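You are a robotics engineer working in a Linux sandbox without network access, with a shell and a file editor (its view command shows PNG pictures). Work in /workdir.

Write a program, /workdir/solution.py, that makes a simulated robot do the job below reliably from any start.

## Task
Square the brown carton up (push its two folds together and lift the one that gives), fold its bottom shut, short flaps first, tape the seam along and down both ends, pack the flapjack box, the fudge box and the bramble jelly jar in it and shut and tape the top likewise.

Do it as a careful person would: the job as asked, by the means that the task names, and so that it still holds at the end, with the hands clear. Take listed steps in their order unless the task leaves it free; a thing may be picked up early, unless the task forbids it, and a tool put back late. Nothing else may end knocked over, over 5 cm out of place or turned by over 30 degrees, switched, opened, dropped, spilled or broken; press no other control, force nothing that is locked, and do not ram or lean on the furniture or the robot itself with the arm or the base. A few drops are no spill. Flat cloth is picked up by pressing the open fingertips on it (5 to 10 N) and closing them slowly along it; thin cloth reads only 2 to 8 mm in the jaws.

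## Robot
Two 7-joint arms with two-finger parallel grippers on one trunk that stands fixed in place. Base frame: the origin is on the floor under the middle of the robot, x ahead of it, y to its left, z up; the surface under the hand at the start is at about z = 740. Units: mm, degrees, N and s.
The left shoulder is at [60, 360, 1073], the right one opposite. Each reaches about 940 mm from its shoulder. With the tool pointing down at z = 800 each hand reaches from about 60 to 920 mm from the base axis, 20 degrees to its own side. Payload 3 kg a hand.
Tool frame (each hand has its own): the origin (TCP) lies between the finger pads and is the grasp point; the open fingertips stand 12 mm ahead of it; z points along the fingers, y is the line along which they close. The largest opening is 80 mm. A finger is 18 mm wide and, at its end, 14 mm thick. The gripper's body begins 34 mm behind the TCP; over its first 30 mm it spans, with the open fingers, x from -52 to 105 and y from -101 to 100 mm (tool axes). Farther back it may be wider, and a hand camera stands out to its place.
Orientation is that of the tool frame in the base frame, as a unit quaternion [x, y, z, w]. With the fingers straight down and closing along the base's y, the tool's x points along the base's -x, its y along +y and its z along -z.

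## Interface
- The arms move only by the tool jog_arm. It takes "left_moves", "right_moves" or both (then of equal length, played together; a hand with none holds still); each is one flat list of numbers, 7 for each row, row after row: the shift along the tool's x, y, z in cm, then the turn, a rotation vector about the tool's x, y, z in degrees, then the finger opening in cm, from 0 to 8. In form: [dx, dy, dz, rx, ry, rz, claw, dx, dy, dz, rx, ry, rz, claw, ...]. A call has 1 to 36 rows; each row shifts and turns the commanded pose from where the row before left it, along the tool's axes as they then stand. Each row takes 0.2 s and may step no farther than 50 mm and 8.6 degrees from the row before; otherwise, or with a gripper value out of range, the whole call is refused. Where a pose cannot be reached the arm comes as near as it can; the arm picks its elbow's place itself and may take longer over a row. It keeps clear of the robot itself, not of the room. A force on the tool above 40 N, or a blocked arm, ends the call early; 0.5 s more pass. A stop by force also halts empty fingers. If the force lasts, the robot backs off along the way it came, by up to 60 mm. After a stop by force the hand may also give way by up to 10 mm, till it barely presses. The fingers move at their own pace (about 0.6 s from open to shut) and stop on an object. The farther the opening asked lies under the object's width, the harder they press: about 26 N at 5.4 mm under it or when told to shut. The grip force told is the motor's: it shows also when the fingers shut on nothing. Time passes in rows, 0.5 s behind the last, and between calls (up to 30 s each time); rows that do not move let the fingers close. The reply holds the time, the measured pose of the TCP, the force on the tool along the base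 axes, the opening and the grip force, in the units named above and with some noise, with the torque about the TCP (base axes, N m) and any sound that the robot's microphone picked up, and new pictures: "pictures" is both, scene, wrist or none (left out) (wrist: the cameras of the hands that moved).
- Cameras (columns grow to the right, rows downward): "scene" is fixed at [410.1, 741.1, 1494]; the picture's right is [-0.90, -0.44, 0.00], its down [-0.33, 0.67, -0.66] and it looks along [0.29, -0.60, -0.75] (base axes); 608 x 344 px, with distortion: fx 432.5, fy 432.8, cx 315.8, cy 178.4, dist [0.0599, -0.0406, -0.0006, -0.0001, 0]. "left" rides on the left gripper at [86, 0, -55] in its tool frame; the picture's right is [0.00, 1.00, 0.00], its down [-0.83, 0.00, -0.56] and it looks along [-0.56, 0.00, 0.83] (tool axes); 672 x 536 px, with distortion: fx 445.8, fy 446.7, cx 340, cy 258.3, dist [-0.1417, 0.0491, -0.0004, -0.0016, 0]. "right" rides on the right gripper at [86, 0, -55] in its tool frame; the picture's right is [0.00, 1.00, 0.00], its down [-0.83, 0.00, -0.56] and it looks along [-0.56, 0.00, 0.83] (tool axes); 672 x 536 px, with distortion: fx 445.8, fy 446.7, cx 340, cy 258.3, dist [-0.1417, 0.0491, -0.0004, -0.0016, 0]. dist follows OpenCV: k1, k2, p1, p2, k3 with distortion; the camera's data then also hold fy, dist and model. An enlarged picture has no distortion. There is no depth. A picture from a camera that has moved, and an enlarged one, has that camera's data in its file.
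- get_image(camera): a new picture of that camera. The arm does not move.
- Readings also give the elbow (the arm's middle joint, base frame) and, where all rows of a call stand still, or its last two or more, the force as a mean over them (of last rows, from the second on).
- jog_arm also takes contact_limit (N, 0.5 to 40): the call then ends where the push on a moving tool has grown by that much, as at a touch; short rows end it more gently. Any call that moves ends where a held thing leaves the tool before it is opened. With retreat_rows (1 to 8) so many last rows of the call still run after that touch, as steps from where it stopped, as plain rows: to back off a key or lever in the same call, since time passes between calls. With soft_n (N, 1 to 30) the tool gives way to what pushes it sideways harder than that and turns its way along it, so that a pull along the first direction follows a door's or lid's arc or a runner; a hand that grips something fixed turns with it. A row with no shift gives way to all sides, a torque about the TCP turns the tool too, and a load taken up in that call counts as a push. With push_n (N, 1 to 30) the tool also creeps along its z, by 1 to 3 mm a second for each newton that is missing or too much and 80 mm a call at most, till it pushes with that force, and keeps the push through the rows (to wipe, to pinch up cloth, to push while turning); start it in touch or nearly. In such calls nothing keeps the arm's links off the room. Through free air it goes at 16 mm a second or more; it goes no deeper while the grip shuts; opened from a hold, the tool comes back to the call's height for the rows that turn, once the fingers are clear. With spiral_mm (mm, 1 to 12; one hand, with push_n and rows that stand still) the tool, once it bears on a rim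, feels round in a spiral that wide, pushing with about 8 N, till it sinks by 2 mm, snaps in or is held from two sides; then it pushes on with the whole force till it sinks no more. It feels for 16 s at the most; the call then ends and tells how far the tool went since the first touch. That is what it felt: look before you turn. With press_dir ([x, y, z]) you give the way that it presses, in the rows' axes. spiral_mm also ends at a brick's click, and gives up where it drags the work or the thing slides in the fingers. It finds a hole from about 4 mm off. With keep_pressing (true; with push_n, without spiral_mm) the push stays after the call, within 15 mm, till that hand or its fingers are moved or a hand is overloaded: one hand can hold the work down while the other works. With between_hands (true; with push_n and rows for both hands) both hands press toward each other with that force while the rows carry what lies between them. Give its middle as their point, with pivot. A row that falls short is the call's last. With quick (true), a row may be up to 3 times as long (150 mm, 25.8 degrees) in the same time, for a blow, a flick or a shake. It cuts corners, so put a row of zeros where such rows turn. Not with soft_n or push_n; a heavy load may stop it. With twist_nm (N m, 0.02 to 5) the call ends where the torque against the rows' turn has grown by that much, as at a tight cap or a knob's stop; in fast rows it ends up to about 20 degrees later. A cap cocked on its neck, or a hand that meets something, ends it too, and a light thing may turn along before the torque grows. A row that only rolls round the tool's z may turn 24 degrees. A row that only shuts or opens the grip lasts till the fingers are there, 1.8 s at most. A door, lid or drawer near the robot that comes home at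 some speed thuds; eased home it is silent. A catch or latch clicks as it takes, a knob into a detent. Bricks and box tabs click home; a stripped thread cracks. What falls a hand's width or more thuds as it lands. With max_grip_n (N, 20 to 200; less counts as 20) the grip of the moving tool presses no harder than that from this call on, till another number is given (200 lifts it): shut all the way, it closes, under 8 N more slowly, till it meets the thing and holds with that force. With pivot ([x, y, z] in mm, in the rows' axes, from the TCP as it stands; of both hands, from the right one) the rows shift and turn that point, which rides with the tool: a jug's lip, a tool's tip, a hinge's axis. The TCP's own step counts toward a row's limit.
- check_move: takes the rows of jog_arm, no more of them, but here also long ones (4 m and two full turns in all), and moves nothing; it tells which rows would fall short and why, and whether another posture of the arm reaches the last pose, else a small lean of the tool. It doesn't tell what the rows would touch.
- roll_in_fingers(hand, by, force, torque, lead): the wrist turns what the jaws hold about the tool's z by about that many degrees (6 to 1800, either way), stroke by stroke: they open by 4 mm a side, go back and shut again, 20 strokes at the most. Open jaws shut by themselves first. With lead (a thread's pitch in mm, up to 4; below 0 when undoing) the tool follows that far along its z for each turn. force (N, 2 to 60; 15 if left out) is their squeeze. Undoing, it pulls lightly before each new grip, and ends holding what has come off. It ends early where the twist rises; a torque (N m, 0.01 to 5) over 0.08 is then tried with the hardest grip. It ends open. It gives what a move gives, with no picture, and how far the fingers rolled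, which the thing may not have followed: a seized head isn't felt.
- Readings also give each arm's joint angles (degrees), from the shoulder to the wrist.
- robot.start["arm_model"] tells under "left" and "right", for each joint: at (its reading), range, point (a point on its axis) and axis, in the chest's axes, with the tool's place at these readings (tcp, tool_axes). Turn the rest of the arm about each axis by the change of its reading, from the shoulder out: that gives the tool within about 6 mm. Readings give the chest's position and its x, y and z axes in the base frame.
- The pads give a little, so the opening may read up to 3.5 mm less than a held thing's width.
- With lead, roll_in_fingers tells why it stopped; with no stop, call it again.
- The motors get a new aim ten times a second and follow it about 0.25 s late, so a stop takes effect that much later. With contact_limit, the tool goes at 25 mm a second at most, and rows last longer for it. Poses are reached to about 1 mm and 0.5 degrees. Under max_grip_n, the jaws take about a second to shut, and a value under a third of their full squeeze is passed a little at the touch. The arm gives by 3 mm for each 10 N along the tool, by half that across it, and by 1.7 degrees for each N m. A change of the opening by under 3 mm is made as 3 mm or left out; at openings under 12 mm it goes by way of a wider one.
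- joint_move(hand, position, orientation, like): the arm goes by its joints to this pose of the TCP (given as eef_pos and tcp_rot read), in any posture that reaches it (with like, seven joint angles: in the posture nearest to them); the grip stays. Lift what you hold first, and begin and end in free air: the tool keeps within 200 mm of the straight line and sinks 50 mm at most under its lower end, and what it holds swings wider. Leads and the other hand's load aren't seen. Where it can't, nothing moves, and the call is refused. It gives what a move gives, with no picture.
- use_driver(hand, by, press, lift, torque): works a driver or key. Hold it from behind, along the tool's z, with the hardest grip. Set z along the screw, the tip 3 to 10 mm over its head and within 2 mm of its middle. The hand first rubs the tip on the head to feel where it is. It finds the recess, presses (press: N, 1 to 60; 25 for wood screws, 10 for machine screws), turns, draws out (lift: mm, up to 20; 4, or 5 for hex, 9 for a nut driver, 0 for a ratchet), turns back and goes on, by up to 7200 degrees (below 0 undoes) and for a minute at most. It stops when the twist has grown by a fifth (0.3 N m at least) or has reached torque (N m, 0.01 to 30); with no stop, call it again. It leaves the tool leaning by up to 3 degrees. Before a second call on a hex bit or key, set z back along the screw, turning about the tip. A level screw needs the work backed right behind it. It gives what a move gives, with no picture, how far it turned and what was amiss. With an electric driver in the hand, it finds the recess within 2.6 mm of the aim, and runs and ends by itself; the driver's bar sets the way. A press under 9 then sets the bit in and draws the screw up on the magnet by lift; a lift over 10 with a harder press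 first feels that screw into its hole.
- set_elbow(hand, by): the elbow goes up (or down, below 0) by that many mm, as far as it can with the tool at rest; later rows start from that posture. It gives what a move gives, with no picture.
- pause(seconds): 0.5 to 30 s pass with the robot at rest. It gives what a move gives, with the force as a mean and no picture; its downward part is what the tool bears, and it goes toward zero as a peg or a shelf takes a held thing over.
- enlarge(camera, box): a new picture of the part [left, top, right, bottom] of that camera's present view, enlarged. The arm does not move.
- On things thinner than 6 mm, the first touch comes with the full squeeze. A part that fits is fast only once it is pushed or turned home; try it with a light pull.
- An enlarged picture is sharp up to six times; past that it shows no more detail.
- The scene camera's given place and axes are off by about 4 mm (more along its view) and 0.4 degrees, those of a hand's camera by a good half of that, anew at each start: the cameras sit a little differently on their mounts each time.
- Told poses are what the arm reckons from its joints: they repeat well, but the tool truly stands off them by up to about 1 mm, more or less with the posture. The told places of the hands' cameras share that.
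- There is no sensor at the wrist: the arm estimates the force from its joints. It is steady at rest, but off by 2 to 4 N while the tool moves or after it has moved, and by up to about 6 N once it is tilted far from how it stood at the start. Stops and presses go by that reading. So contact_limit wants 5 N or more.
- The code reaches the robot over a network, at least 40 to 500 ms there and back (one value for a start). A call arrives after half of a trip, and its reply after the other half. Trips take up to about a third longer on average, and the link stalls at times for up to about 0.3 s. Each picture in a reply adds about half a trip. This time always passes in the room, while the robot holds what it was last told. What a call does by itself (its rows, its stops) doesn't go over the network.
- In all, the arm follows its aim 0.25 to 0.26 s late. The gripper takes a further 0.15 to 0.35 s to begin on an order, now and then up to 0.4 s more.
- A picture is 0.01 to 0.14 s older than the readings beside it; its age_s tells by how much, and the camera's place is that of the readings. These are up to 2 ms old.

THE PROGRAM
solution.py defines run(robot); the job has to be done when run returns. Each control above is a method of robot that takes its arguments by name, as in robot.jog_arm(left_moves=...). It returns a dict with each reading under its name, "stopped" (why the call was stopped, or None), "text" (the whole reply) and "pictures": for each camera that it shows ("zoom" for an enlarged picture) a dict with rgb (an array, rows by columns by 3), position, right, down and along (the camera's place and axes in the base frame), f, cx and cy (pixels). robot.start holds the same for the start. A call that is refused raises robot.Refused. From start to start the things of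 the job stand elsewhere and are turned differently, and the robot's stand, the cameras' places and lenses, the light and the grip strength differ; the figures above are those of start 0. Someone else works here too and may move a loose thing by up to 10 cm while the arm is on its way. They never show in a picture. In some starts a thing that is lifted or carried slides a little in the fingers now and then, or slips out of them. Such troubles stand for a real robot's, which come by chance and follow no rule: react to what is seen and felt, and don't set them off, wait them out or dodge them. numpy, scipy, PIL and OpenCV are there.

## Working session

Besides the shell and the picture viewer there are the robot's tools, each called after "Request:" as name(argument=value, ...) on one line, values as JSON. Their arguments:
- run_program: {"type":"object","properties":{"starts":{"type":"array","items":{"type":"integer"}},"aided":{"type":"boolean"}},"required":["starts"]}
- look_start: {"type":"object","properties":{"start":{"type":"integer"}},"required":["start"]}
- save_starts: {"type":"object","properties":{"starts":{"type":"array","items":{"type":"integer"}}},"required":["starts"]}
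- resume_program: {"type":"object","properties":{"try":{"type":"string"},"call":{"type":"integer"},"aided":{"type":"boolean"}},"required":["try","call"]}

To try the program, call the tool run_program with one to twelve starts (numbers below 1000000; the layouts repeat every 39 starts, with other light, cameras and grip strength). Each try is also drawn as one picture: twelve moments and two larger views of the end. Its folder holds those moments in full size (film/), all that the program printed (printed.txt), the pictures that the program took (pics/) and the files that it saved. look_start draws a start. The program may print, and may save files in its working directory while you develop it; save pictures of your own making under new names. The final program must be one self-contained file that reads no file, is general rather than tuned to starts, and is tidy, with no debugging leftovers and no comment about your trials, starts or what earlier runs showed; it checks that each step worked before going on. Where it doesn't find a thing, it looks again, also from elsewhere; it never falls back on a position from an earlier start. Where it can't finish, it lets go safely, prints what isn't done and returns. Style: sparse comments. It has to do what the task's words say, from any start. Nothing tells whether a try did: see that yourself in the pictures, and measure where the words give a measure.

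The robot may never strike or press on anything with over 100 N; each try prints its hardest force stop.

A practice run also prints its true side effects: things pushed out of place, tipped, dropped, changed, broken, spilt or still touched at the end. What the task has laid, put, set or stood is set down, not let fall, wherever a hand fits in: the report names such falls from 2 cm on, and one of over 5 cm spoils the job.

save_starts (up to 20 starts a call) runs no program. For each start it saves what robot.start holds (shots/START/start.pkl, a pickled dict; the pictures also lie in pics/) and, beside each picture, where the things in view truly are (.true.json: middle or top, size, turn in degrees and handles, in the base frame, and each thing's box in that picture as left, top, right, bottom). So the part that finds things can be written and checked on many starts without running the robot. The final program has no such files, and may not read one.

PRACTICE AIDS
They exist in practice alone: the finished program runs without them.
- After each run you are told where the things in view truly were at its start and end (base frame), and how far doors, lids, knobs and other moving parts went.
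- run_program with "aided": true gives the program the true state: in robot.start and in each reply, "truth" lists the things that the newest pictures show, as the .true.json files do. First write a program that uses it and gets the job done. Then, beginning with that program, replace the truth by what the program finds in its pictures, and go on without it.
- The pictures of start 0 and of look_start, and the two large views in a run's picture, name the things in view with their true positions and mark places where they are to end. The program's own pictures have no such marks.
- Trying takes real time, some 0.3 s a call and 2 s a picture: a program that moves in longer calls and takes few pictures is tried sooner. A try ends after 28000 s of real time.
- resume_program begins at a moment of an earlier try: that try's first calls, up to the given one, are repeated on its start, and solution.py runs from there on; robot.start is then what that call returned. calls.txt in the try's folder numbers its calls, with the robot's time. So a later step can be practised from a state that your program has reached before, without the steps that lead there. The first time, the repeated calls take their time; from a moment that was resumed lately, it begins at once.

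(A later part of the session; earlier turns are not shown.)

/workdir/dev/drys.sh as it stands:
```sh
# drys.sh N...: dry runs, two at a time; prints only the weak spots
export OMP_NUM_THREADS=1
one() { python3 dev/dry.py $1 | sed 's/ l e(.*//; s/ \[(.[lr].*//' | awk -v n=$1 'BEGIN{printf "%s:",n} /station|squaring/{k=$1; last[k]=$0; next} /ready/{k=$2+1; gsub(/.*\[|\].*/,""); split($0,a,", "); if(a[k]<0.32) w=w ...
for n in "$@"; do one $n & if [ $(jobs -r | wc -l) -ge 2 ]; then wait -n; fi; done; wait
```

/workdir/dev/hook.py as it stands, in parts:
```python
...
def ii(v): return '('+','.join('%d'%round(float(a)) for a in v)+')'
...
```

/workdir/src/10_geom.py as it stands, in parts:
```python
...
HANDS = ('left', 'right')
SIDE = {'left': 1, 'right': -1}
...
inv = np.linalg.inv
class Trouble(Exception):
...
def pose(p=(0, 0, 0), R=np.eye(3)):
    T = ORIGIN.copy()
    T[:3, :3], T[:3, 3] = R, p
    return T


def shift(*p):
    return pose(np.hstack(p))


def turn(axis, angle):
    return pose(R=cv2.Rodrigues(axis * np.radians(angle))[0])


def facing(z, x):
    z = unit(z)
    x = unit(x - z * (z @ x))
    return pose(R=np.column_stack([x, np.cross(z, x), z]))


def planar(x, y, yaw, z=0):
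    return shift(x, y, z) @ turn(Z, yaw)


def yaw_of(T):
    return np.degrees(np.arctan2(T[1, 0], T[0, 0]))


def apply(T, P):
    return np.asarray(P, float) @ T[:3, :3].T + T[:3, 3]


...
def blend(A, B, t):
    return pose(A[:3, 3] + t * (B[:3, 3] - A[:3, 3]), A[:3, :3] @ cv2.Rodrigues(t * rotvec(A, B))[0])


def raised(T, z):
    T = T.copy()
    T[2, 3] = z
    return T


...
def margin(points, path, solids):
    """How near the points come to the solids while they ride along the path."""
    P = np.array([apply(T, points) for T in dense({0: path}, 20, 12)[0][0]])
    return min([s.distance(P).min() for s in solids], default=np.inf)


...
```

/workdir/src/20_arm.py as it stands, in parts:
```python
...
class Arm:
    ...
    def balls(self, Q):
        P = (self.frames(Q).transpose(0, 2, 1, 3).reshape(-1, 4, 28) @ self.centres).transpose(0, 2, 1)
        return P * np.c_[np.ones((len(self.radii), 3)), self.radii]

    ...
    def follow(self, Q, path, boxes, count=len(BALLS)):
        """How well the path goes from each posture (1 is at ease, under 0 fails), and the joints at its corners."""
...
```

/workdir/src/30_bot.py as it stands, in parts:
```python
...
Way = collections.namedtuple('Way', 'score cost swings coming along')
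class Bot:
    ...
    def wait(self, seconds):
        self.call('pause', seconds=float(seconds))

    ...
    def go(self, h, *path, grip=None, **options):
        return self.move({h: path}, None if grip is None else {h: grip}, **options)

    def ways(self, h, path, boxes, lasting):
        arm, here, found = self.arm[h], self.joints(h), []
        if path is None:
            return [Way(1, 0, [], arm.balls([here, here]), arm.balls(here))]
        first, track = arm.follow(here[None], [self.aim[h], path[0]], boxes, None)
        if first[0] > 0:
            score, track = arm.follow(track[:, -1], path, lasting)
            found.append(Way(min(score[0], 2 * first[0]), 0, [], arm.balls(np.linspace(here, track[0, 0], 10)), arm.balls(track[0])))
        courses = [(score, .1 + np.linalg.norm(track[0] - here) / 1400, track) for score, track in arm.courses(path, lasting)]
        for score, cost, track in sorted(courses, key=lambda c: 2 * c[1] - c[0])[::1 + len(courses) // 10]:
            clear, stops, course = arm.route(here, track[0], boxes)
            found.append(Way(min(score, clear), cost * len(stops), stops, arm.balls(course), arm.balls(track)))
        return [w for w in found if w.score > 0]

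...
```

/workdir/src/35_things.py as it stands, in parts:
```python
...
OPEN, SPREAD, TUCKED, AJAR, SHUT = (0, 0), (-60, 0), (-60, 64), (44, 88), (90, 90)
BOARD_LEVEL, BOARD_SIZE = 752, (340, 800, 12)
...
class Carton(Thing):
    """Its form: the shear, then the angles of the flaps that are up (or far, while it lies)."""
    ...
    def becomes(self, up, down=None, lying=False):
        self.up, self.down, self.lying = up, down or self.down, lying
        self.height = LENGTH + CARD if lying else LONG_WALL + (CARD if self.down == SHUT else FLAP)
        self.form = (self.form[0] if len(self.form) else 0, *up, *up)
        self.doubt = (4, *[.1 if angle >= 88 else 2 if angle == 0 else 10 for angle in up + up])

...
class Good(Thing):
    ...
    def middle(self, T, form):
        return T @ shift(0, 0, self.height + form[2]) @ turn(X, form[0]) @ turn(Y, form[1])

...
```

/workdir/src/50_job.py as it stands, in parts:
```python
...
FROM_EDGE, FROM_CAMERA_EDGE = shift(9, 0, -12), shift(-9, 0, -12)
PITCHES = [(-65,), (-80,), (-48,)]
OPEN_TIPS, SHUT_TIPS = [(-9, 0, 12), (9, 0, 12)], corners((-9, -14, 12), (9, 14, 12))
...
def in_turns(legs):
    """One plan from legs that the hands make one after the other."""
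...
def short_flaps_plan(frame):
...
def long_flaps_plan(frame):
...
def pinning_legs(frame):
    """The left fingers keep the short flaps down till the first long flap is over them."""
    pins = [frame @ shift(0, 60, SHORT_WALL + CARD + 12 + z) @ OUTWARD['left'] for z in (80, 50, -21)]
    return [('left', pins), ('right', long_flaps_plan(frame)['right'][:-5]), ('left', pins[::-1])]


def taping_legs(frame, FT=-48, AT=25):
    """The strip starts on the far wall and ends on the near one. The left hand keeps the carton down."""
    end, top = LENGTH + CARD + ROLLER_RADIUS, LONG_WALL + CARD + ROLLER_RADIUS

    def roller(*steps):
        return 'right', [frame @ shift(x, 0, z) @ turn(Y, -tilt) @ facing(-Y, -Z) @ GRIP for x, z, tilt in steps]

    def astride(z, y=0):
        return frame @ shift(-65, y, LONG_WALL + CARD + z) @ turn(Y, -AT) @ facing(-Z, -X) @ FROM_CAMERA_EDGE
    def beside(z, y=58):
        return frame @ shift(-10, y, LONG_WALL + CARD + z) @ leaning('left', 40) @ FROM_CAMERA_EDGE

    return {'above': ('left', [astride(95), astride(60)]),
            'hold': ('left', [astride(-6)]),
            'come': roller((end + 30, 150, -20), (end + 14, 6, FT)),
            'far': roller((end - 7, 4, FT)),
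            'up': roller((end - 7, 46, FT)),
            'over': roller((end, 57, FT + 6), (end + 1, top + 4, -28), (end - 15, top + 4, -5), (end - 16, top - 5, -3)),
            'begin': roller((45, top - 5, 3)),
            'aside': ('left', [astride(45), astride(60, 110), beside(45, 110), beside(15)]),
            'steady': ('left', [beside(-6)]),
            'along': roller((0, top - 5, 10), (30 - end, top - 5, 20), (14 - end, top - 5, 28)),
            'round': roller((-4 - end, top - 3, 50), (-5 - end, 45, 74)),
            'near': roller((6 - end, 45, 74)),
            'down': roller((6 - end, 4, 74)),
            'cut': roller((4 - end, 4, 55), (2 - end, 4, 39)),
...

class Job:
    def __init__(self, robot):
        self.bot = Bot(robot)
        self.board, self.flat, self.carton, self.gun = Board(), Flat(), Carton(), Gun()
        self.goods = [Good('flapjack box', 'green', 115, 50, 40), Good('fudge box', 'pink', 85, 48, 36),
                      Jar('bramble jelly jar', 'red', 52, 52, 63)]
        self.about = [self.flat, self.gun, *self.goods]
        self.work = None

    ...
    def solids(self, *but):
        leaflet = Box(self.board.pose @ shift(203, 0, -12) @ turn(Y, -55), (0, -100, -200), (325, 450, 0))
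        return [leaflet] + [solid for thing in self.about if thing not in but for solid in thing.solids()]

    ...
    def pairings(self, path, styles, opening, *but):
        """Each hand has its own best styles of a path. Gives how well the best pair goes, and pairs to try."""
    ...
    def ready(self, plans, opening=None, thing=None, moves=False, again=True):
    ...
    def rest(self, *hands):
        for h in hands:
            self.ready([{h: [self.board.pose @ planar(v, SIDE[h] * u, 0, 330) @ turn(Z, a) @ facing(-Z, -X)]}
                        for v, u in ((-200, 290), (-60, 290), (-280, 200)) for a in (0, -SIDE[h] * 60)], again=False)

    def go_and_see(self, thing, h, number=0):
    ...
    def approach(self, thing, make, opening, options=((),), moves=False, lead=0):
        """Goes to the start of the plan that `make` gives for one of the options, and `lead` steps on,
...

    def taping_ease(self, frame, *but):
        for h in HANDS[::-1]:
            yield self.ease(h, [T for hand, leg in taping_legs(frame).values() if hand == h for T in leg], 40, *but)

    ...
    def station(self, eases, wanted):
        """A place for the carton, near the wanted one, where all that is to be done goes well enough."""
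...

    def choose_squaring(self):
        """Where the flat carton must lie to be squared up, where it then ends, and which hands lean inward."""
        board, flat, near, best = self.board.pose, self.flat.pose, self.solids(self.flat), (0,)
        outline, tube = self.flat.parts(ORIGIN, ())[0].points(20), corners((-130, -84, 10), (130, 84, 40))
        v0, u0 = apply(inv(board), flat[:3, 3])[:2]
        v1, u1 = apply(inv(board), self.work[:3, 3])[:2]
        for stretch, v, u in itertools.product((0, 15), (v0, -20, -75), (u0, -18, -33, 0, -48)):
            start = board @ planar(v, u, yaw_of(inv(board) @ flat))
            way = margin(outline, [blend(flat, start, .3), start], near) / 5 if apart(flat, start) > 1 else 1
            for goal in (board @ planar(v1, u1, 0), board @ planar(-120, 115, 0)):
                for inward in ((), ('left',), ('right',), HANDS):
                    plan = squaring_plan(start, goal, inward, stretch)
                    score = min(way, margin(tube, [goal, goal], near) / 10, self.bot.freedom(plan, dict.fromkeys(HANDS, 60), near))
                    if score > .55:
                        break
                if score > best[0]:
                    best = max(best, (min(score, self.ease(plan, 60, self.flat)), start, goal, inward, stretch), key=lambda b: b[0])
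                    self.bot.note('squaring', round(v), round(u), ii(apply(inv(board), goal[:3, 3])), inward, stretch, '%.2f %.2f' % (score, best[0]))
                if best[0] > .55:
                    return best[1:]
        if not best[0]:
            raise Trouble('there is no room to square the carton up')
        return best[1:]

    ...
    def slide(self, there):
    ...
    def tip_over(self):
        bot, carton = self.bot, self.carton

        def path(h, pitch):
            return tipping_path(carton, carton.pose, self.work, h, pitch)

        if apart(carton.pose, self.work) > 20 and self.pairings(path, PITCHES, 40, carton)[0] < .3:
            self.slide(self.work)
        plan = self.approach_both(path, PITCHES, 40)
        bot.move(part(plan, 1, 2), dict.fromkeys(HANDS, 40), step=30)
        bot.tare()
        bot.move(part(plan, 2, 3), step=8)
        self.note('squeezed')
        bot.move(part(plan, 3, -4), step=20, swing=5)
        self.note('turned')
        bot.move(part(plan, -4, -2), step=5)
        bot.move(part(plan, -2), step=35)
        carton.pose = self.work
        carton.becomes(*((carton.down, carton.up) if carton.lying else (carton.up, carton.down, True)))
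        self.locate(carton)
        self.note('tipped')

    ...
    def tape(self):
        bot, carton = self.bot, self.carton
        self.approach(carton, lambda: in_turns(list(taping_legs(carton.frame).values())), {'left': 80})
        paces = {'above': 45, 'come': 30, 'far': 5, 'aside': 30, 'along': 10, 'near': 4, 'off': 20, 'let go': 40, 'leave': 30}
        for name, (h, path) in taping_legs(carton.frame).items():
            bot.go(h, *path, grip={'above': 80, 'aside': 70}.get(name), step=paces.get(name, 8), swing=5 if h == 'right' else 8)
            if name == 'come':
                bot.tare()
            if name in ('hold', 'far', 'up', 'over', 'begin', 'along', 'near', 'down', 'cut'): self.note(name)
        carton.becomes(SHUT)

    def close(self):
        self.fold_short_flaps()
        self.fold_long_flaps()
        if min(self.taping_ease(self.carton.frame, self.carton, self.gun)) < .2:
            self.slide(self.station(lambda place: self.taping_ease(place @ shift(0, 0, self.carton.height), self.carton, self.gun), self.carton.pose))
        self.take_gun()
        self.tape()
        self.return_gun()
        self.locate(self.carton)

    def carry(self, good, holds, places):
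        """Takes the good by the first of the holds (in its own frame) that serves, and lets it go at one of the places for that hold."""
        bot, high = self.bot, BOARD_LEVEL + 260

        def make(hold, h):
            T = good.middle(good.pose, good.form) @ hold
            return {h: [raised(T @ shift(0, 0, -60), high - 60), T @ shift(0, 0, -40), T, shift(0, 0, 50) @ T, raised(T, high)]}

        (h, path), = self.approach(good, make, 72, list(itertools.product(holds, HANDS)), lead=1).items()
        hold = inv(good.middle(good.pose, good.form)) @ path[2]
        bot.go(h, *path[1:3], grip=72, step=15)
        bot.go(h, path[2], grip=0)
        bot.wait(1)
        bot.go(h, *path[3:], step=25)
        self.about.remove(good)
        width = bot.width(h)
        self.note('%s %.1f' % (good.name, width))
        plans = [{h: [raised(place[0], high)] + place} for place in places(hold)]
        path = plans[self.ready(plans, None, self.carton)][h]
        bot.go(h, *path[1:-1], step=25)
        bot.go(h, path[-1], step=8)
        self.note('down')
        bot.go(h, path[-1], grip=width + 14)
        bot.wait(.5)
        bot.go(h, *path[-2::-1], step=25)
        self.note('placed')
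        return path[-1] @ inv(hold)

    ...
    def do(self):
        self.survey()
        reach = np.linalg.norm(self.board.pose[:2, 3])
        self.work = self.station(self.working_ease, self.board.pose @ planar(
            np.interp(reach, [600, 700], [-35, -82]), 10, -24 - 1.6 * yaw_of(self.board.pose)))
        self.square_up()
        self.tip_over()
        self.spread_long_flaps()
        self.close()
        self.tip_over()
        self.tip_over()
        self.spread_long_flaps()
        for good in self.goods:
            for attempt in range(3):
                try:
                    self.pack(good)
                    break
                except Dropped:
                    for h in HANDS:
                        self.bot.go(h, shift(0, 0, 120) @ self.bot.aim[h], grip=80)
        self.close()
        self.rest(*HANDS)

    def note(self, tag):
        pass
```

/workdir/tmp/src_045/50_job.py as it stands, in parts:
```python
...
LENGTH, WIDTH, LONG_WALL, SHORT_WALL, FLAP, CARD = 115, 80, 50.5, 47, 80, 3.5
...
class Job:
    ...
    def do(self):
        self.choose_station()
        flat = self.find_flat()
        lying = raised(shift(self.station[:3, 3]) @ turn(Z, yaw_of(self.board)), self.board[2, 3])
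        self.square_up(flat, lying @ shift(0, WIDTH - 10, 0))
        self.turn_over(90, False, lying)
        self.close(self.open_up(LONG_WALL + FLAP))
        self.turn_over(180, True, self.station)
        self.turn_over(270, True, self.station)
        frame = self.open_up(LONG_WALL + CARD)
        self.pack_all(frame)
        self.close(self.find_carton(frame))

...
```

```bash
cd /workdir && python3 - <<'E'
p='src/30_bot.py'; s=open(p).read()
s=s.replace('''        first, track = arm.follow(here[None], [self.aim[h], path[0]], boxes, None)
        if first[0] > 0:
            score, track = arm.follow(track[:, -1], path, lasting)
            found.append(Way(min(score[0], 2 * first[0]), 0, [], arm.balls(np.linspace(here, track[0, 0], 10)), arm.balls(track[0])))
''','''        first, coming = arm.follow(here[None], [blend(self.aim[h], path[0], t) for t in np.linspace(0, 1, 10)], boxes, None)
        if first[0] > 0:
            score, track = arm.follow(coming[:, -1], path, lasting)
            found.append(Way(min(score[0], 2 * first[0]), 0, [], arm.balls(coming[0]), arm.balls(track[0])))
''')
open(p,'w').write(s)
p='src/50_job.py'; s=open(p).read()
s=s.replace('def taping_legs(frame, FT=-48, AT=25):','def taping_legs(frame):').replace(", FT + 6)",", -34)").replace(", FT)",", -37)").replace("-AT)","-25)").replace("top + 4, -28)","top + 4, -24)")
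s=s.replace("""    return [('left', pins), ('right', long_flaps_plan(frame)['right'][:-5]), ('left', pins[::-1])]""","""    return [('left', pins), ('right', long_flaps_plan(frame)['right'][:-5]), ('left', pins[::-1])]""")
a=s.index('    def taping_ease'); b=s.index('    def choose_squaring')
s=s[:a]+'''    def working_eases(self, place):
        bottom, top = (place @ shift(0, 0, LONG_WALL + z) for z in (FLAP, CARD))
        yield self.ease(in_turns(taping_legs(top).values()), 22, *self.about)
        yield self.ease(in_turns(taping_legs(bottom).values()), 22, self.flat, self.gun)
        for lying in (False, True):
            sample = Carton()
            sample.becomes(SHUT, OPEN, lying)
            yield self.pairings(partial(tipping_path, sample, place, place), PITCHES, 40, self.flat)[0]
        for frame in (bottom, top):
            yield self.ease(in_turns(pinning_legs(frame)), 80, self.flat)
            yield 3 * self.ease(short_flaps_plan(frame), 0, self.flat)

    def choose_station(self):
        """The place on the board where both arms can do all the work on the carton."""
        board, best = self.board.pose, 0
        likely = board @ planar(np.interp(np.linalg.norm(board[:2, 3]), [590, 690], [-35, -82]), 10, -22 - 1.55 * yaw_of(board))
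        places = [board @ planar(v, u, yaw) for v in (-35, -60, -82, -104) for u in (10, -20, 40, 75) for yaw in range(-36, 61, 6)]
        for count, place in enumerate(sorted(places, key=partial(apart, likely))):
            score = 1
            for ease in self.working_eases(place):
                score = min(score, ease)
                if score <= best:
                    break
            else:
                best, self.work = score, place
                self.bot.note('station', ii(apply(inv(board), place[:3, 3])), round(yaw_of(inv(board) @ place)), count, '%.2f' % best)
            if best > max(.1, .65 - count / 120):
                return
        if not best:
            raise Trouble('there is no place on the board where both arms can work')

'''+s[b:]
s=s.replace('''        reach = np.linalg.norm(self.board.pose[:2, 3])
        self.work = self.station(self.working_ease, self.board.pose @ planar(
            np.interp(reach, [600, 700], [-35, -82]), 10, -24 - 1.6 * yaw_of(self.board.pose)))
''','''        self.choose_station()
''')
s=s.replace('''        if min(self.taping_ease(self.carton.frame, self.carton, self.gun)) < .2:
            self.slide(self.station(lambda place: self.taping_ease(place @ shift(0, 0, self.carton.height), self.carton, self.gun), self.carton.pose))
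''','')
s=s.replace("in_turns(list(taping_legs(carton.frame).values()))","in_turns(taping_legs(carton.frame).values())")
s=s.replace('''        """The left fingers keep the short flaps down till the first long flap is over them."""
        bot, carton = self.bot, self.carton

        def make():
            return {'left': pinning_path(carton.frame), 'right': long_flaps_plan(carton.frame)['right']}

        pins = self.approach(carton, make, {'left': 80, 'right': 60})['left']
        plan = long_flaps_plan(carton.frame)
''','''        bot, carton = self.bot, self.carton
        self.approach(carton, lambda: in_turns(pinning_legs(carton.frame)), {'left': 80, 'right': 60})
        pins, plan = pinning_legs(carton.frame)[0][1], long_flaps_plan(carton.frame)
''')
s=s.replace('''            self.ready([{h: [self.board.pose @ planar(v, SIDE[h] * u, 0, 330) @ turn(Z, a) @ facing(-Z, -X)]}
                        for v, u in ((-200, 290), (-60, 290), (-280, 200)) for a in (0, -SIDE[h] * 60)], again=False)
''','''            spots = [self.board.pose @ shift(v, SIDE[h] * 290, 330) for v in range(-420, 61, 120)]
            spots.sort(key=lambda T: abs(np.linalg.norm(T[:3, 3] - self.bot.arm[h].shoulder) - 420))
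            self.ready([{h: [T @ turn(Z, a) @ facing(-Z, -X)]} for T in spots[:3] for a in (0, -SIDE[h] * 60)], again=False)
''')
a=s.index('    def carry('); b=s.index('    def do(')
s=s[:a]+'''    def picks(self, good, holds, hands):
        """The holds and hands with which the good is easy to take, the best first."""
        found = []
        for hold, h in itertools.product(holds, hands):
            found.append((self.ease({h: picking_path(good, hold)}, 72, good), hold, h))
            if sum(score > .6 for score, *_ in found) == 3:
                break
        return [pick for score, *pick in sorted(found, key=lambda f: -min(f[0], .6)) if score > .15]

    def carry(self, good, picks, places):
        """Takes the good by one of the picks and lets it go at the end of one of the paths that `places` gives for that hold."""
        bot = self.bot
        (h, path), = self.approach(good, lambda hold, h: {h: picking_path(good, hold)}, 72, picks, lead=1).items()
        hold = inv(good.middle(good.pose, good.form)) @ path[2]
        bot.go(h, *path[1:3], grip=72, step=15)
        bot.go(h, path[2], grip=0)
        bot.wait(1)
        bot.go(h, *path[3:], step=25)
        self.about.remove(good)
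        width = bot.width(h)
        self.note('%s %.1f' % (good.name, width))
        paths = places(hold)
        path = paths[self.ready([{h: path} for path in paths], None, self.carton)]
        bot.go(h, *path[1:-1], step=25)
        bot.go(h, path[-1], step=8)
        self.note('down')
        bot.go(h, path[-1], grip=width + 14)
        bot.wait(.5)
        bot.go(h, *path[-2::-1], step=25)
        self.note('placed')
        return path[-1] @ inv(hold)

    def packing_holds(self, good):
        if isinstance(good, Jar):
            return [] if good.lying else [planar(0, 0, a, good.height - 5) @ facing(-Z, -X) for a in (0, -45, 45, -90, 90, 180)]
        return [planar(x, 0, a, good.height - 6) @ turn(Y, -20) @ facing(-Z, X) for x in (0, -12, 12) for a in (180, 0)]

    def packing_paths(self, good, hold=None):
        """The boxes go one on the other in the middle, the only place where the hand fits in; the jar stands beside them."""
        flapjack, fudge, jar = self.goods
        floor = self.carton.frame @ shift(0, 0, -LONG_WALL)
        if good is jar:
            ends = [[floor @ shift(x, 0, z) @ facing(-Z, -X) for x, z in ((53, 100), (57, 72.5))]]
        else:
            level, hold = good.height + (flapjack.size[2] if good is fudge else 0), self.packing_holds(good)[1]
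            ends = [[floor @ planar(x, 5 * side, 90 * side, level + z) @ hold for x, z in ((0, 25), (-6, 2))] for side in (1, -1)]
        return [[raised(end[0], CARRY_LEVEL)] + end for end in ends]

    def set_aside(self, good, hands):
        """Stands the good upright on a free spot where one of the hands can take it for packing."""
        board, sample = self.board.pose, type(good)(good.name, good.colour, *good.size)
        if isinstance(good, Jar) and good.lying:
            holds = [turn(Y, -62) @ shift(0, 0, 8) @ facing(-Z, X)]
        else:
            yaws = range(0, 360, 45) if isinstance(good, Jar) else (0, 180)
            holds = [planar(0, 0, a, good.height - 12) @ turn(Y, tilt) @ facing(-Z, X) for tilt in (0, -25, 20, -45) for a in yaws]
        picks = self.picks(good, holds, HANDS)
        spots = [board @ planar(v, u, yaw) for v in range(-110, 111, 55) for u in range(-160, 321, 60) for yaw in (0, 90)]
        spots.sort(key=lambda T: -margin([(0, 0, 20), (0, 0, 150)], [T, T], self.solids(good)))
        usable = []
        for sample.pose in spots[:16]:
            if len(usable) < 3 and self.picks(sample, self.packing_holds(sample)[:2], hands):
                usable.append(sample.pose)
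        if not picks or not usable:
            raise Trouble('the %s is out of reach' % good.name)

        def places(hold):
            ends = [T @ planar(0, 0, a, good.height) @ hold for T in usable for a in range(0, 360, 60 if isinstance(good, Jar) else 180)]
            return [[raised(T, CARRY_LEVEL), shift(0, 0, 30) @ T, shift(0, 0, 1) @ T] for T in ends]

        T = self.carry(good, picks, places)
        good.pose, good.form = planar(*T[:2, 3], yaw_of(T), BOARD_LEVEL), (0, 0, 0)
        self.about.append(good)
        self.locate(good)

    def pack(self, good):
        hands = [h for h in HANDS if any(self.ease({h: path}, 50, self.carton, good) > .15 for path in self.packing_paths(good))]
        self.locate(good)
        picks = self.picks(good, self.packing_holds(good), hands)
        if not picks:
            self.set_aside(good, hands)
            picks = self.picks(good, self.packing_holds(good), hands)
        self.carry(good, picks, partial(self.packing_paths, good))

'''+s[b:]
s=s.replace('''class Job:''','''def picking_path(good, hold):
    T = good.middle(good.pose, good.form) @ hold
    return [raised(T @ shift(0, 0, -60), CARRY_LEVEL - 60), T @ shift(0, 0, -40), T, shift(0, 0, 50) @ T, raised(T, CARRY_LEVEL)]


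class Job:''')
s=s.replace("PITCHES = ","CARRY_LEVEL = BOARD_LEVEL + 260\nPITCHES = ")
open(p,'w').write(s)
E
sh dev/build.sh; time bash dev/drys.sh 31 21 14 16 28 7
```

```text
21: pressed slid File "<string>", line 1172, in run File "<string>", line 1227, in experiment File "<string>", line 1105, in do File "<string>", line 1088, in pack File "<string>", line 1072, in set_aside Trouble: the flapjack box is out of reach end call 179 real 29 s | station (-104,40,0) 42 28 0.32 squaring -75 -15 (-120,115,0) () 15 1.00 0.70
31: pressed slid flapjack[ 0.0 ] down[ 0.0 ] no view left bramble jelly jar bramble[ 0.0 0.0 ] no view left bramble jelly jar bramble[ 0.0 ] end call 312 real 49 s | station (-104,10,0) 42 13 0.18 squaring -75 -48 (-120,115,0) ('right',) 15 1.22 0.53
14: pressed lift[ 0.27 ] slid hold[ 0.01 gap0/0 gap0/0 ] flapjack[ 0.0 ] down[ 0.0 ] no view left bramble jelly jar bramble[ 0.0 0.0 ] end call 295 real 43 s | station (-104,40,0) 42 33 0.32 squaring -75 -48 (-120,115,0) ('right',) 15 1.00 0.27
16: pressed end call 274 real 25 s | station (-104,10,0) -18 7 0.60 squaring -1 -33 (-104,10,0) ('left',) 0 1.00 1.00
7: hold[ gap210/2 ] end call 278 real 18 s | station (-35,10,0) -18 1 0.82 squaring -32 -42 (-35,10,0) () 0 0.67 0.67
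28: pressed end call 276 real 30 s | station (-35,10,0) -18 1 0.34 squaring -1 -33 (-35,10,0) ('left',) 0 1.00 1.00
real	1m43.733s
user	3m12.980s
sys	0m2.080s
```

```bash
cd /workdir && cp -r src tmp/src_046
```

```text
(no output)
```

Request:
run_program(starts=[0,28,16,7,9,31], aided=true)

```text
start 0: the program ran to its end; ended at 554 s after 263 calls; force stops 0; side effects: none; picture: runs/046_start0/film.png
truly, at the start (base frame, mm): brown carton middle [575.0, 116.0, 754.0], turned -89.0 degrees; flapjack box middle [686.0, 405.0, 772.0], turned -178.0 degrees; brown carton inside top [530.0, 115.0, 835.0], turned -89.0 degrees; fudge box middle [464.0, 384.0, 770.0], turned -12.0 degrees; bramble jelly jar middle [476.0, 290.0, 783.0], turned -123.0 degrees; brown carton back bottom flap middle [486.0, -46.0, 763.0], turned to 0.0 degrees (shut 90.0, open 0.0); brown carton back wall middle [577.0, -44.0, 763.0], turned to 178.0 degrees (shut 90.0, open 0.0); brown carton front bottom flap middle [483.0, 114.0, 754.0], turned to 0.0 degrees (shut 90.0, open 0.0); packing board middle [576.0, 16.0, 746.0], turned -89.0 degrees; brown carton left bottom flap middle [487.0, 150.0, 760.0], turned to 0.0 degrees (shut 90.0, open 0.0); brown carton left wall middle [574.0, 151.0, 760.0], turned to 2.0 degrees (shut 90.0, open 0.0); brown carton back top flap middle [668.0, -43.0, 763.0], turned to 0.0 degrees (shut 90.0, open 0.0); brown carton front top flap middle [666.0, 117.0, 754.0], turned to 0.0 degrees (shut 90.0, open 0.0); brown carton left top flap middle [662.0, 152.0, 760.0], turned to 0.0 degrees (shut 90.0, open 0.0); blue tape gun middle [584.0, -287.0, 781.0], turned 6.0 degrees
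truly, at the end (base frame, mm): brown carton middle [564.0, 104.0, 804.0], turned -16.0 degrees; blue tape gun middle [585.0, -288.0, 781.0], turned 6.0 degrees; brown carton front top flap middle [552.0, 64.0, 855.0], turned to 89.9 degrees (shut 90.0, open 0.0); brown carton back top flap middle [530.0, -15.0, 855.0], turned to 89.9 degrees (shut 90.0, open 0.0); brown carton left top flap middle [468.0, 46.0, 851.0], turned to 89.7 degrees (shut 90.0, open 0.0); brown carton back wall middle [519.0, -54.0, 804.0], turned to 90.2 degrees (shut 90.0, open 0.0); brown carton right top flap middle [614.0, 4.0, 851.0], turned to 89.7 degrees (shut 90.0, open 0.0); brown carton left wall middle [429.0, 57.0, 804.0], turned to 89.8 degrees (shut 90.0, open 0.0); brown carton right wall middle [653.0, -8.0, 804.0], turned to 89.8 degrees (shut 90.0, open 0.0); brown carton back bottom flap middle [530.0, -15.0, 754.0], turned to 90.0 degrees (shut 90.0, open 0.0); packing board middle [576.0, 16.0, 746.0], turned -89.0 degrees
truly, parts that move: brown carton back bottom flap turns from 90 (shut) to 0 (open) degrees: 0 at the start, -105.5 to 90.4 on the way, 90 at the end; brown carton back wall turns from 90 (shut) to 0 (open) degrees: 178 at the start, 47.9 to 178 on the way, 90.2 at the end; brown carton front bottom flap turns from 90 (shut) to 0 (open) degrees: 0 at the start, -104.9 to 90.2 on the way, 90 at the end; brown carton left bottom flap turns from 90 (shut) to 0 (open) degrees: 0 at the start, 0 to 109.8 on the way, 89.7 at the end; brown carton left wall turns from 90 (shut) to 0 (open) degrees: 2 at the start, 2 to 132.1 on the way, 89.8 at the end; brown carton back top flap turns from 90 (shut) to 0 (open) degrees: 0 at the start, -103.4 to 90 on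 the way, 89.9 at the end; brown carton front top flap turns from 90 (shut) to 0 (open) degrees: 0 at the start, -101.6 to 89.9 on the way, 89.9 at the end; brown carton left top flap turns from 90 (shut) to 0 (open) degrees: 0 at the start, 0 to 107.6 on the way, 89.7 at the end

start 28: the program ran to its end; ended at 513 s after 226 calls; force stops 0; side effects: treat box left top is still touched; treat box right top is still touched; picture: runs/046_start28/film.png
truly, at the start (base frame, mm): brown carton middle [571.0, 149.0, 754.0], turned -90.0 degrees; flapjack box middle [565.0, 413.0, 772.0], turned 34.0 degrees; brown carton inside top [527.0, 149.0, 835.0], turned -90.0 degrees; fudge box middle [431.0, 345.0, 770.0], turned -49.0 degrees; bramble jelly jar middle [579.0, 304.0, 783.0], turned 102.0 degrees; brown carton left bottom flap middle [484.0, 184.0, 760.0], turned to 0.0 degrees (shut 90.0, open 0.0); brown carton back wall middle [572.0, -11.0, 763.0], turned to 178.0 degrees (shut 90.0, open 0.0); brown carton back bottom flap middle [481.0, -11.0, 763.0], turned to 0.0 degrees (shut 90.0, open 0.0); brown carton back top flap middle [663.0, -11.0, 763.0], turned to 0.0 degrees (shut 90.0, open 0.0); packing board middle [572.0, 49.0, 746.0], turned -90.0 degrees; brown carton front bottom flap middle [480.0, 149.0, 754.0], turned to 0.0 degrees (shut 90.0, open 0.0); brown carton left wall middle [571.0, 184.0, 760.0], turned to 2.0 degrees (shut 90.0, open 0.0); brown carton front top flap middle [663.0, 149.0, 754.0], turned to 0.0 degrees (shut 90.0, open 0.0); brown carton left top flap middle [659.0, 184.0, 760.0], turned to 0.0 degrees (shut 90.0, open 0.0); blue tape gun middle [577.0, -254.0, 781.0], turned 5.0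 degrees; orange middle [280.0, 728.0, 832.0], turned -86.0 degrees
truly, at the end (base frame, mm): brown carton middle [561.0, 137.0, 804.0], turned -18.0 degrees; flapjack box middle [531.0, 66.0, 775.0], turned -108.0 degrees; fudge box middle [531.0, 65.0, 813.0], turned -108.0 degrees; bramble jelly jar middle [588.0, 41.0, 791.0], turned 174.0 degrees; brown carton front top flap middle [572.0, 170.0, 876.0], turned to -58.6 degrees (shut 90.0, open 0.0); brown carton back top flap middle [499.0, -52.0, 876.0], turned to -59.1 degrees (shut 90.0, open 0.0); brown carton front bottom flap middle [549.0, 98.0, 754.0], turned to 90.0 degrees (shut 90.0, open 0.0); brown carton left top flap middle [462.0, 84.0, 841.0], turned to 104.6 degrees (shut 90.0, open 0.0); brown carton right top flap middle [609.0, 35.0, 841.0], turned to 104.6 degrees (shut 90.0, open 0.0); packing board middle [572.0, 49.0, 746.0], turned -90.0 degrees; brown carton left bottom flap middle [463.0, 83.0, 757.0], turned to 89.7 degrees (shut 90.0, open 0.0); brown carton right bottom flap middle [608.0, 35.0, 757.0], turned to 89.7 degrees (shut 90.0, open 0.0); brown carton back bottom flap middle [523.0, 20.0, 754.0], turned to 90.0 degrees (shut 90.0, open 0.0); brown carton left wall middle [425.0, 96.0, 804.0], turned to 89.8 degrees (shut 90.0, open 0.0); brown carton right wall middle [646.0, 22.0, 804.0], turned to 89.8 degrees (shut 90.0, open 0.0); brown carton back wall middle [510.0, -19.0, 804.0], turned to 90.2 degrees (shut 90.0, open 0.0)
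truly, parts that move: brown carton left bottom flap turns from 90 (shut) to 0 (open) degrees: 0 at the start, 0 to 110.4 on the way, 89.7 at the end; brown carton back wall turns from 90 (shut) to 0 (open) degrees: 178 at the start, 47.5 to 178 on the way, 90.2 at the end; brown carton back bottom flap turns from 90 (shut) to 0 (open) degrees: 0 at the start, -106.9 to 90.6 on the way, 90 at the end; brown carton back top flap turns from 90 (shut) to 0 (open) degrees: 0 at the start, -104.1 to 1.3 on the way, -59.1 at the end; brown carton front bottom flap turns from 90 (shut) to 0 (open) degrees: 0 at the start, -105.5 to 90.3 on the way, 90 at the end; brown carton left wall turns from 90 (shut) to 0 (open) degrees: 2 at the start, 2 to 132.5 on the way, 89.8 at the end; brown carton front top flap turns from 90 (shut) to 0 (open) degrees: 0 at the start, -103.1 to 1.2 on the way, -58.6 at the end; brown carton left top flap turns from 90 (shut) to 0 (open) degrees: 0 at the start, 0 to 109.8 on the way, 104.6 at the end

start 16: the program ran to its end; ended at 12 s after 10 calls; force stops 0; side effects: none; picture: runs/046_start16/film.png
truly, at the start (base frame, mm): brown carton middle [730.0, 102.0, 754.0], turned -90.0 degrees; flapjack box middle [738.0, 379.0, 772.0], turned -61.0 degrees; brown carton inside top [685.0, 102.0, 835.0], turned -90.0 degrees; fudge box middle [615.0, 343.0, 770.0], turned -107.0 degrees; bramble jelly jar middle [797.0, 262.0, 783.0], turned -31.0 degrees; brown carton back bottom flap middle [640.0, -58.0, 763.0], turned to 0.0 degrees (shut 90.0, open 0.0); brown carton back wall middle [731.0, -58.0, 763.0], turned to 178.0 degrees (shut 90.0, open 0.0); blue tape gun middle [736.0, -301.0, 781.0],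 turned 5.0 degrees; packing board middle [731.0, 2.0, 746.0], turned -90.0 degrees; brown carton back top flap middle [822.0, -57.0, 763.0], turned to 0.0 degrees (shut 90.0, open 0.0); brown carton front bottom flap middle [639.0, 101.0, 754.0], turned to 0.0 degrees (shut 90.0, open 0.0); brown carton left bottom flap middle [642.0, 137.0, 760.0], turned to 0.0 degrees (shut 90.0, open 0.0); brown carton left wall middle [730.0, 137.0, 760.0], turned to 2.0 degrees (shut 90.0, open 0.0); brown carton front top flap middle [821.0, 103.0, 754.0], turned to 0.0 degrees (shut 90.0, open 0.0); brown carton left top flap middle [817.0, 138.0, 760.0], turned to 0.0 degrees (shut 90.0, open 0.0)
truly, at the end (base frame, mm): brown carton middle [730.0, 102.0, 754.0], turned -90.0 degrees; flapjack box middle [738.0, 379.0, 772.0], turned -61.0 degrees; brown carton inside top [685.0, 102.0, 835.0], turned -90.0 degrees; fudge box middle [615.0, 343.0, 770.0], turned -107.0 degrees; bramble jelly jar middle [797.0, 262.0, 783.0], turned -31.0 degrees; brown carton back wall middle [731.0, -58.0, 763.0], turned to 178.0 degrees (shut 90.0, open 0.0); brown carton right wall middle [731.0, -93.0, 757.0], turned to 2.0 degrees (shut 90.0, open 0.0); brown carton back bottom flap middle [640.0, -58.0, 763.0], turned to 0.0 degrees (shut 90.0, open 0.0); brown carton right bottom flap middle [644.0, -94.0, 757.0], turned to -0.0 degrees (shut 90.0, open 0.0); brown carton back top flap middle [822.0, -57.0, 763.0], turned to 0.0 degrees (shut 90.0, open 0.0); brown carton right top flap middle [819.0, -92.0, 757.0], turned to -0.0 degrees (shut 90.0, open 0.0); brown carton left wall middle [730.0, 137.0, 760.0], turned to 2.0 degrees (shut 90.0, open 0.0); packing board middle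 [731.0, 2.0, 746.0], turned -90.0 degrees; blue tape gun middle [736.0, -301.0, 781.0], turned 5.0 degrees; brown carton left top flap middle [817.0, 138.0, 760.0], turned to 0.0 degrees (shut 90.0, open 0.0); brown carton left bottom flap middle [642.0, 137.0, 760.0], turned to 0.0 degrees (shut 90.0, open 0.0)
truly, parts that move: brown carton back bottom flap turns from 90 (shut) to 0 (open) degrees: 0 at the start, 0 to 0 on the way, 0 at the end; brown carton back wall turns from 90 (shut) to 0 (open) degrees: 178 at the start, 178 to 178 on the way, 178 at the end; brown carton back top flap turns from 90 (shut) to 0 (open) degrees: 0 at the start, 0 to 0 on the way, 0 at the end; brown carton front bottom flap turns from 90 (shut) to 0 (open) degrees: 0 at the start, 0 to 0 on the way, 0 at the end; brown carton left bottom flap turns from 90 (shut) to 0 (open) degrees: 0 at the start, 0 to 0 on the way, 0 at the end; brown carton left wall turns from 90 (shut) to 0 (open) degrees: 2 at the start, 2 to 2 on the way, 2 at the end; brown carton front top flap turns from 90 (shut) to 0 (open) degrees: 0 at the start, 0 to 0 on the way, 0 at the end; brown carton left top flap turns from 90 (shut) to 0 (open) degrees: 0 at the start, 0 to 0 on the way, 0 at the end

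start 7: the program ran to its end; ended at 252 s after 109 calls; force stops 0; side effects: none; picture: runs/046_start7/film.png
truly, at the start (base frame, mm): brown carton middle [528.0, 66.0, 754.0], turned -85.0 degrees; flapjack box middle [540.0, 322.0, 772.0], turned -89.0 degrees; brown carton inside top [483.0, 62.0, 835.0], turned -85.0 degrees; fudge box middle [432.0, 341.0, 770.0], turned 152.0 degrees; bramble jelly jar middle [653.0, 454.0, 765.0], turned 2.0 degrees; brown carton back bottom flap middle [451.0, -101.0, 763.0], turned to 0.0 degrees (shut 90.0, open 0.0); brown carton back wall middle [542.0, -93.0, 763.0], turned to 178.0 degrees (shut 90.0, open 0.0); brown carton front bottom flap middle [437.0, 58.0, 754.0], turned to 0.0 degrees (shut 90.0, open 0.0); brown carton left bottom flap middle [437.0, 93.0, 760.0], turned to 0.0 degrees (shut 90.0, open 0.0); brown carton left wall middle [524.0, 101.0, 760.0], turned to 2.0 degrees (shut 90.0, open 0.0); packing board middle [570.0, -7.0, 746.0], turned -90.0 degrees; brown carton back top flap middle [633.0, -85.0, 763.0], turned to 0.0 degrees (shut 90.0, open 0.0); brown carton front top flap middle [619.0, 75.0, 754.0], turned to 0.0 degrees (shut 90.0, open 0.0); brown carton left top flap middle [611.0, 109.0, 760.0], turned to 0.0 degrees (shut 90.0, open 0.0); blue tape gun middle [574.0, -310.0, 781.0], turned 5.0 degrees
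truly, at the end (base frame, mm): brown carton middle [569.0, 79.0, 883.0], turned 163.0 degrees; flapjack box middle [540.0, 322.0, 772.0], turned -89.0 degrees; brown carton inside top [545.0, 1.0, 928.0], turned 163.0 degrees; fudge box middle [432.0, 341.0, 770.0], turned 152.0 degrees; bramble jelly jar middle [653.0, 454.0, 765.0], turned 2.0 degrees; blue tape gun middle [574.0, -310.0, 781.0], turned 5.0 degrees; brown carton front bottom flap middle [557.0, 40.0, 934.0], turned to 90.3 degrees (shut 90.0, open 0.0); brown carton right bottom flap middle [468.0, 23.0, 930.0], turned to 90.0 degrees (shut 90.0, open 0.0); brown carton left bottom flap middle [615.0, -20.0, 930.0], turned to 90.0 degrees (shut 90.0, open 0.0); brown carton back bottom flap middle [526.0, -37.0, 934.0], turned to 90.2 degrees (shut 90.0, open 0.0); brown carton right wall middle [430.0, 36.0, 883.0], turned to 87.6 degrees (shut 90.0, open 0.0); brown carton back wall middle [514.0, -76.0, 883.0], turned to 92.4 degrees (shut 90.0, open 0.0); brown carton left wall middle [653.0, -33.0, 883.0], turned to 87.6 degrees (shut 90.0, open 0.0); brown carton front top flap middle [569.0, 78.0, 792.0], turned to 1.1 degrees (shut 90.0, open 0.0); brown carton right top flap middle [430.0, 36.0, 796.0], turned to 0.2 degrees (shut 90.0, open 0.0); brown carton left top flap middle [653.0, -33.0, 796.0], turned to 0.0 degrees (shut 90.0, open 0.0)
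truly, parts that move: brown carton back bottom flap turns from 90 (shut) to 0 (open) degrees: 0 at the start, -106 to 90.8 on the way, 90.2 at the end; brown carton back wall turns from 90 (shut) to 0 (open) degrees: 178 at the start, 47 to 178 on the way, 92.4 at the end; brown carton front bottom flap turns from 90 (shut) to 0 (open) degrees: 0 at the start, -106.3 to 90.3 on the way, 90.3 at the end; brown carton left bottom flap turns from 90 (shut) to 0 (open) degrees: 0 at the start, 0 to 111.3 on the way, 90 at the end; brown carton left wall turns from 90 (shut) to 0 (open) degrees: 2 at the start, 2 to 133 on the way, 87.6 at the end; brown carton back top flap turns from 90 (shut) to 0 (open) degrees: 0 at the start, 0 to 1.1 on the way, 0.4 at the end; brown carton front top flap turns from 90 (shut) to 0 (open) degrees: 0 at the start, -0.3 to 1.1 on the way, 1.1 at the end; brown carton left top flap turns from 90 (shut) to 0 (open) degrees: 0 at the start, 0 to 0 on the way, 0 at the end

start 9: the program ran to its end; ended at 13 s after 11 calls; force stops 0; side effects: none; picture: runs/046_start9/film.png
truly, at the start (base frame, mm): brown carton middle [682.0, 126.0, 754.0], turned -90.0 degrees; flapjack box middle [705.0, 433.0, 771.0], turned 158.0 degrees; brown carton inside top [637.0, 126.0, 835.0], turned -90.0 degrees; fudge box middle [578.0, 432.0, 769.0], turned -69.0 degrees; bramble jelly jar middle [727.0, 306.0, 783.0], turned 35.0 degrees; brown carton back bottom flap middle [591.0, -34.0, 763.0], turned to 0.0 degrees (shut 90.0, open 0.0); brown carton back wall middle [682.0, -34.0, 763.0], turned to 178.0 degrees (shut 90.0, open 0.0); brown carton front bottom flap middle [591.0, 126.0, 754.0], turned to 0.0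 degrees (shut 90.0, open 0.0); packing board middle [682.0, 26.0, 746.0], turned -90.0 degrees; apple middle [448.0, 754.0, 827.0], turned -160.0 degrees; brown carton left bottom flap middle [595.0, 161.0, 760.0], turned to 0.0 degrees (shut 90.0, open 0.0); blue tape gun middle [685.0, -277.0, 781.0], turned 5.0 degrees; brown carton back top flap middle [773.0, -34.0, 763.0], turned to 0.0 degrees (shut 90.0, open 0.0); fruit bowl middle [400.0, 789.0, 817.0], turned 180.0 degrees; brown carton left wall middle [682.0, 161.0, 760.0], turned to 2.0 degrees (shut 90.0, open 0.0); brown carton front top flap middle [773.0, 126.0, 754.0], turned to 0.0 degrees (shut 90.0, open 0.0)
truly, at the end (base frame, mm): brown carton middle [682.0, 126.0, 754.0], turned -90.0 degrees; flapjack box middle [705.0, 433.0, 771.0], turned 158.0 degrees; brown carton inside top [637.0, 126.0, 835.0], turned -90.0 degrees; fudge box middle [578.0, 432.0, 769.0], turned -69.0 degrees; bramble jelly jar middle [727.0, 306.0, 783.0], turned 35.0 degrees; brown carton left wall middle [682.0, 161.0, 760.0], turned to 2.0 degrees (shut 90.0, open 0.0); brown carton left top flap middle [770.0, 161.0, 760.0], turned to 0.0 degrees (shut 90.0, open 0.0); brown carton left bottom flap middle [595.0, 161.0, 760.0], turned to 0.0 degrees (shut 90.0, open 0.0); brown carton front top flap middle [773.0, 126.0, 754.0], turned to 0.0 degrees (shut 90.0, open 0.0); brown carton front bottom flap middle [591.0, 126.0, 754.0], turned to 0.0 degrees (shut 90.0, open 0.0); packing board middle [682.0, 26.0, 746.0], turned -90.0 degrees; brown carton back wall middle [682.0, -34.0, 763.0], turned to 178.0 degrees (shut 90.0, open 0.0); brown carton back top flap middle [773.0, -34.0, 763.0], turned to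 0.0 degrees (shut 90.0, open 0.0); brown carton back bottom flap middle [591.0, -34.0, 763.0], turned to 0.0 degrees (shut 90.0, open 0.0); carton leaflet middle [990.0, 251.0, 873.0], turned -89.0 degrees
truly, parts that move: brown carton back bottom flap turns from 90 (shut) to 0 (open) degrees: 0 at the start, 0 to 0 on the way, 0 at the end; brown carton back wall turns from 90 (shut) to 0 (open) degrees: 178 at the start, 178 to 178 on the way, 178 at the end; brown carton front bottom flap turns from 90 (shut) to 0 (open) degrees: 0 at the start, 0 to 0 on the way, 0 at the end; brown carton left bottom flap turns from 90 (shut) to 0 (open) degrees: 0 at the start, 0 to 0 on the way, 0 at the end; brown carton back top flap turns from 90 (shut) to 0 (open) degrees: 0 at the start, 0 to 0 on the way, 0 at the end; brown carton left wall turns from 90 (shut) to 0 (open) degrees: 2 at the start, 2 to 2 on the way, 2 at the end; brown carton front top flap turns from 90 (shut) to 0 (open) degrees: 0 at the start, 0 to 0 on the way, 0 at the end; brown carton left top flap turns from 90 (shut) to 0 (open) degrees: 0 at the start, 0 to 0 on the way, 0 at the end

start 31: the program ran to its end; ended at 328 s after 129 calls; force stops 1, the hardest at 44 N; side effects: treat box front bottom is still touched; treat gun is still touched; picture: runs/046_start31/film.png
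truly, at the start (base frame, mm): brown carton middle [606.0, -358.0, 754.0], turned -135.0 degrees; flapjack box middle [818.0, -169.0, 772.0], turned 65.0 degrees; brown carton inside top [575.0, -326.0, 835.0], turned -135.0 degrees; fudge box middle [717.0, -127.0, 770.0], turned 25.0 degrees; bramble jelly jar middle [867.0, -288.0, 783.0], turned -94.0 degrees; brown carton back wall middle [493.0, -470.0, 763.0], turned to 178.0 degrees (shut 90.0, open 0.0); brown carton back bottom flap middle [429.0, -405.0, 763.0], turned to 0.0 degrees (shut 90.0, open 0.0); packing board middle [535.0, -428.0, 746.0], turned -135.0 degrees; brown carton back top flap middle [557.0, -535.0, 763.0], turned to 0.0 degrees (shut 90.0, open 0.0); brown carton front bottom flap middle [542.0, -293.0, 754.0], turned to 0.0 degrees (shut 90.0, open 0.0); brown carton left wall middle [631.0, -333.0, 760.0], turned to 2.0 degrees (shut 90.0, open 0.0); brown carton left bottom flap middle [570.0, -271.0, 760.0], turned to 0.0 degrees (shut 90.0, open 0.0); brown carton front top flap middle [671.0, -422.0, 754.0], turned to 0.0 degrees (shut 90.0, open 0.0); brown carton left top flap middle [693.0, -395.0, 760.0], turned to 0.0 degrees (shut 90.0, open 0.0); blue tape gun middle [323.0, -644.0, 781.0], turned -40.0 degrees
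truly, at the end (base frame, mm): brown carton middle [453.0, -243.0, 883.0], turned -174.0 degrees; flapjack box middle [818.0, -169.0, 772.0], turned 65.0 degrees; brown carton inside top [462.0, -324.0, 928.0], turned -174.0 degrees; fudge box middle [717.0, -127.0, 770.0], turned 25.0 degrees; bramble jelly jar middle [867.0, -288.0, 783.0], turned -94.0 degrees; brown carton front bottom flap middle [457.0, -283.0, 934.0], turned to 90.2 degrees (shut 90.0, open 0.0); blue tape gun middle [241.0, -328.0, 1052.0], turned 43.0 degrees; brown carton left bottom flap middle [536.0, -316.0, 931.0], turned to 90.0 degrees (shut 90.0, open 0.0); brown carton right bottom flap middle [385.0, -333.0, 930.0], turned to 90.0 degrees (shut 90.0, open 0.0); brown carton back bottom flap middle [464.0, -365.0, 934.0], turned to 90.3 degrees (shut 90.0, open 0.0); brown carton left wall middle [577.0, -312.0, 884.0], turned to 89.1 degrees (shut 90.0, open 0.0); brown carton back wall middle [468.0, -406.0, 884.0], turned to 90.9 degrees (shut 90.0, open 0.0); brown carton front top flap middle [454.0, -244.0, 792.0], turned to 0.8 degrees (shut 90.0, open 0.0); brown carton left top flap middle [577.0, -312.0, 797.0], turned to 0.0 degrees (shut 90.0, open 0.0); packing board middle [535.0, -428.0, 746.0], turned -135.0 degrees
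truly, parts that move: brown carton back wall turns from 90 (shut) to 0 (open) degrees: 178 at the start, 47 to 178 on the way, 90.9 at the end; brown carton back bottom flap turns from 90 (shut) to 0 (open) degrees: 0 at the start, -106.1 to 91 on the way, 90.3 at the end; brown carton back top flap turns from 90 (shut) to 0 (open) degrees: 0 at the start, -0.1 to 1.8 on the way, 0.8 at the end; brown carton front bottom flap turns from 90 (shut) to 0 (open) degrees: 0 at the start, -105.1 to 90.2 on the way, 90.2 at the end; brown carton left wall turns from 90 (shut) to 0 (open) degrees: 2 at the start, 2 to 133 on the way, 89.1 at the end; brown carton left bottom flap turns from 90 (shut) to 0 (open) degrees: 0 at the start, 0 to 112.6 on the way, 90 at the end; brown carton front top flap turns from 90 (shut) to 0 (open) degrees: 0 at the start, -0.2 to 1.7 on the way, 0.8 at the end; brown carton left top flap turns from 90 (shut) to 0 (open) degrees: 0 at the start, 0 to 0 on the way, 0 at the end
```

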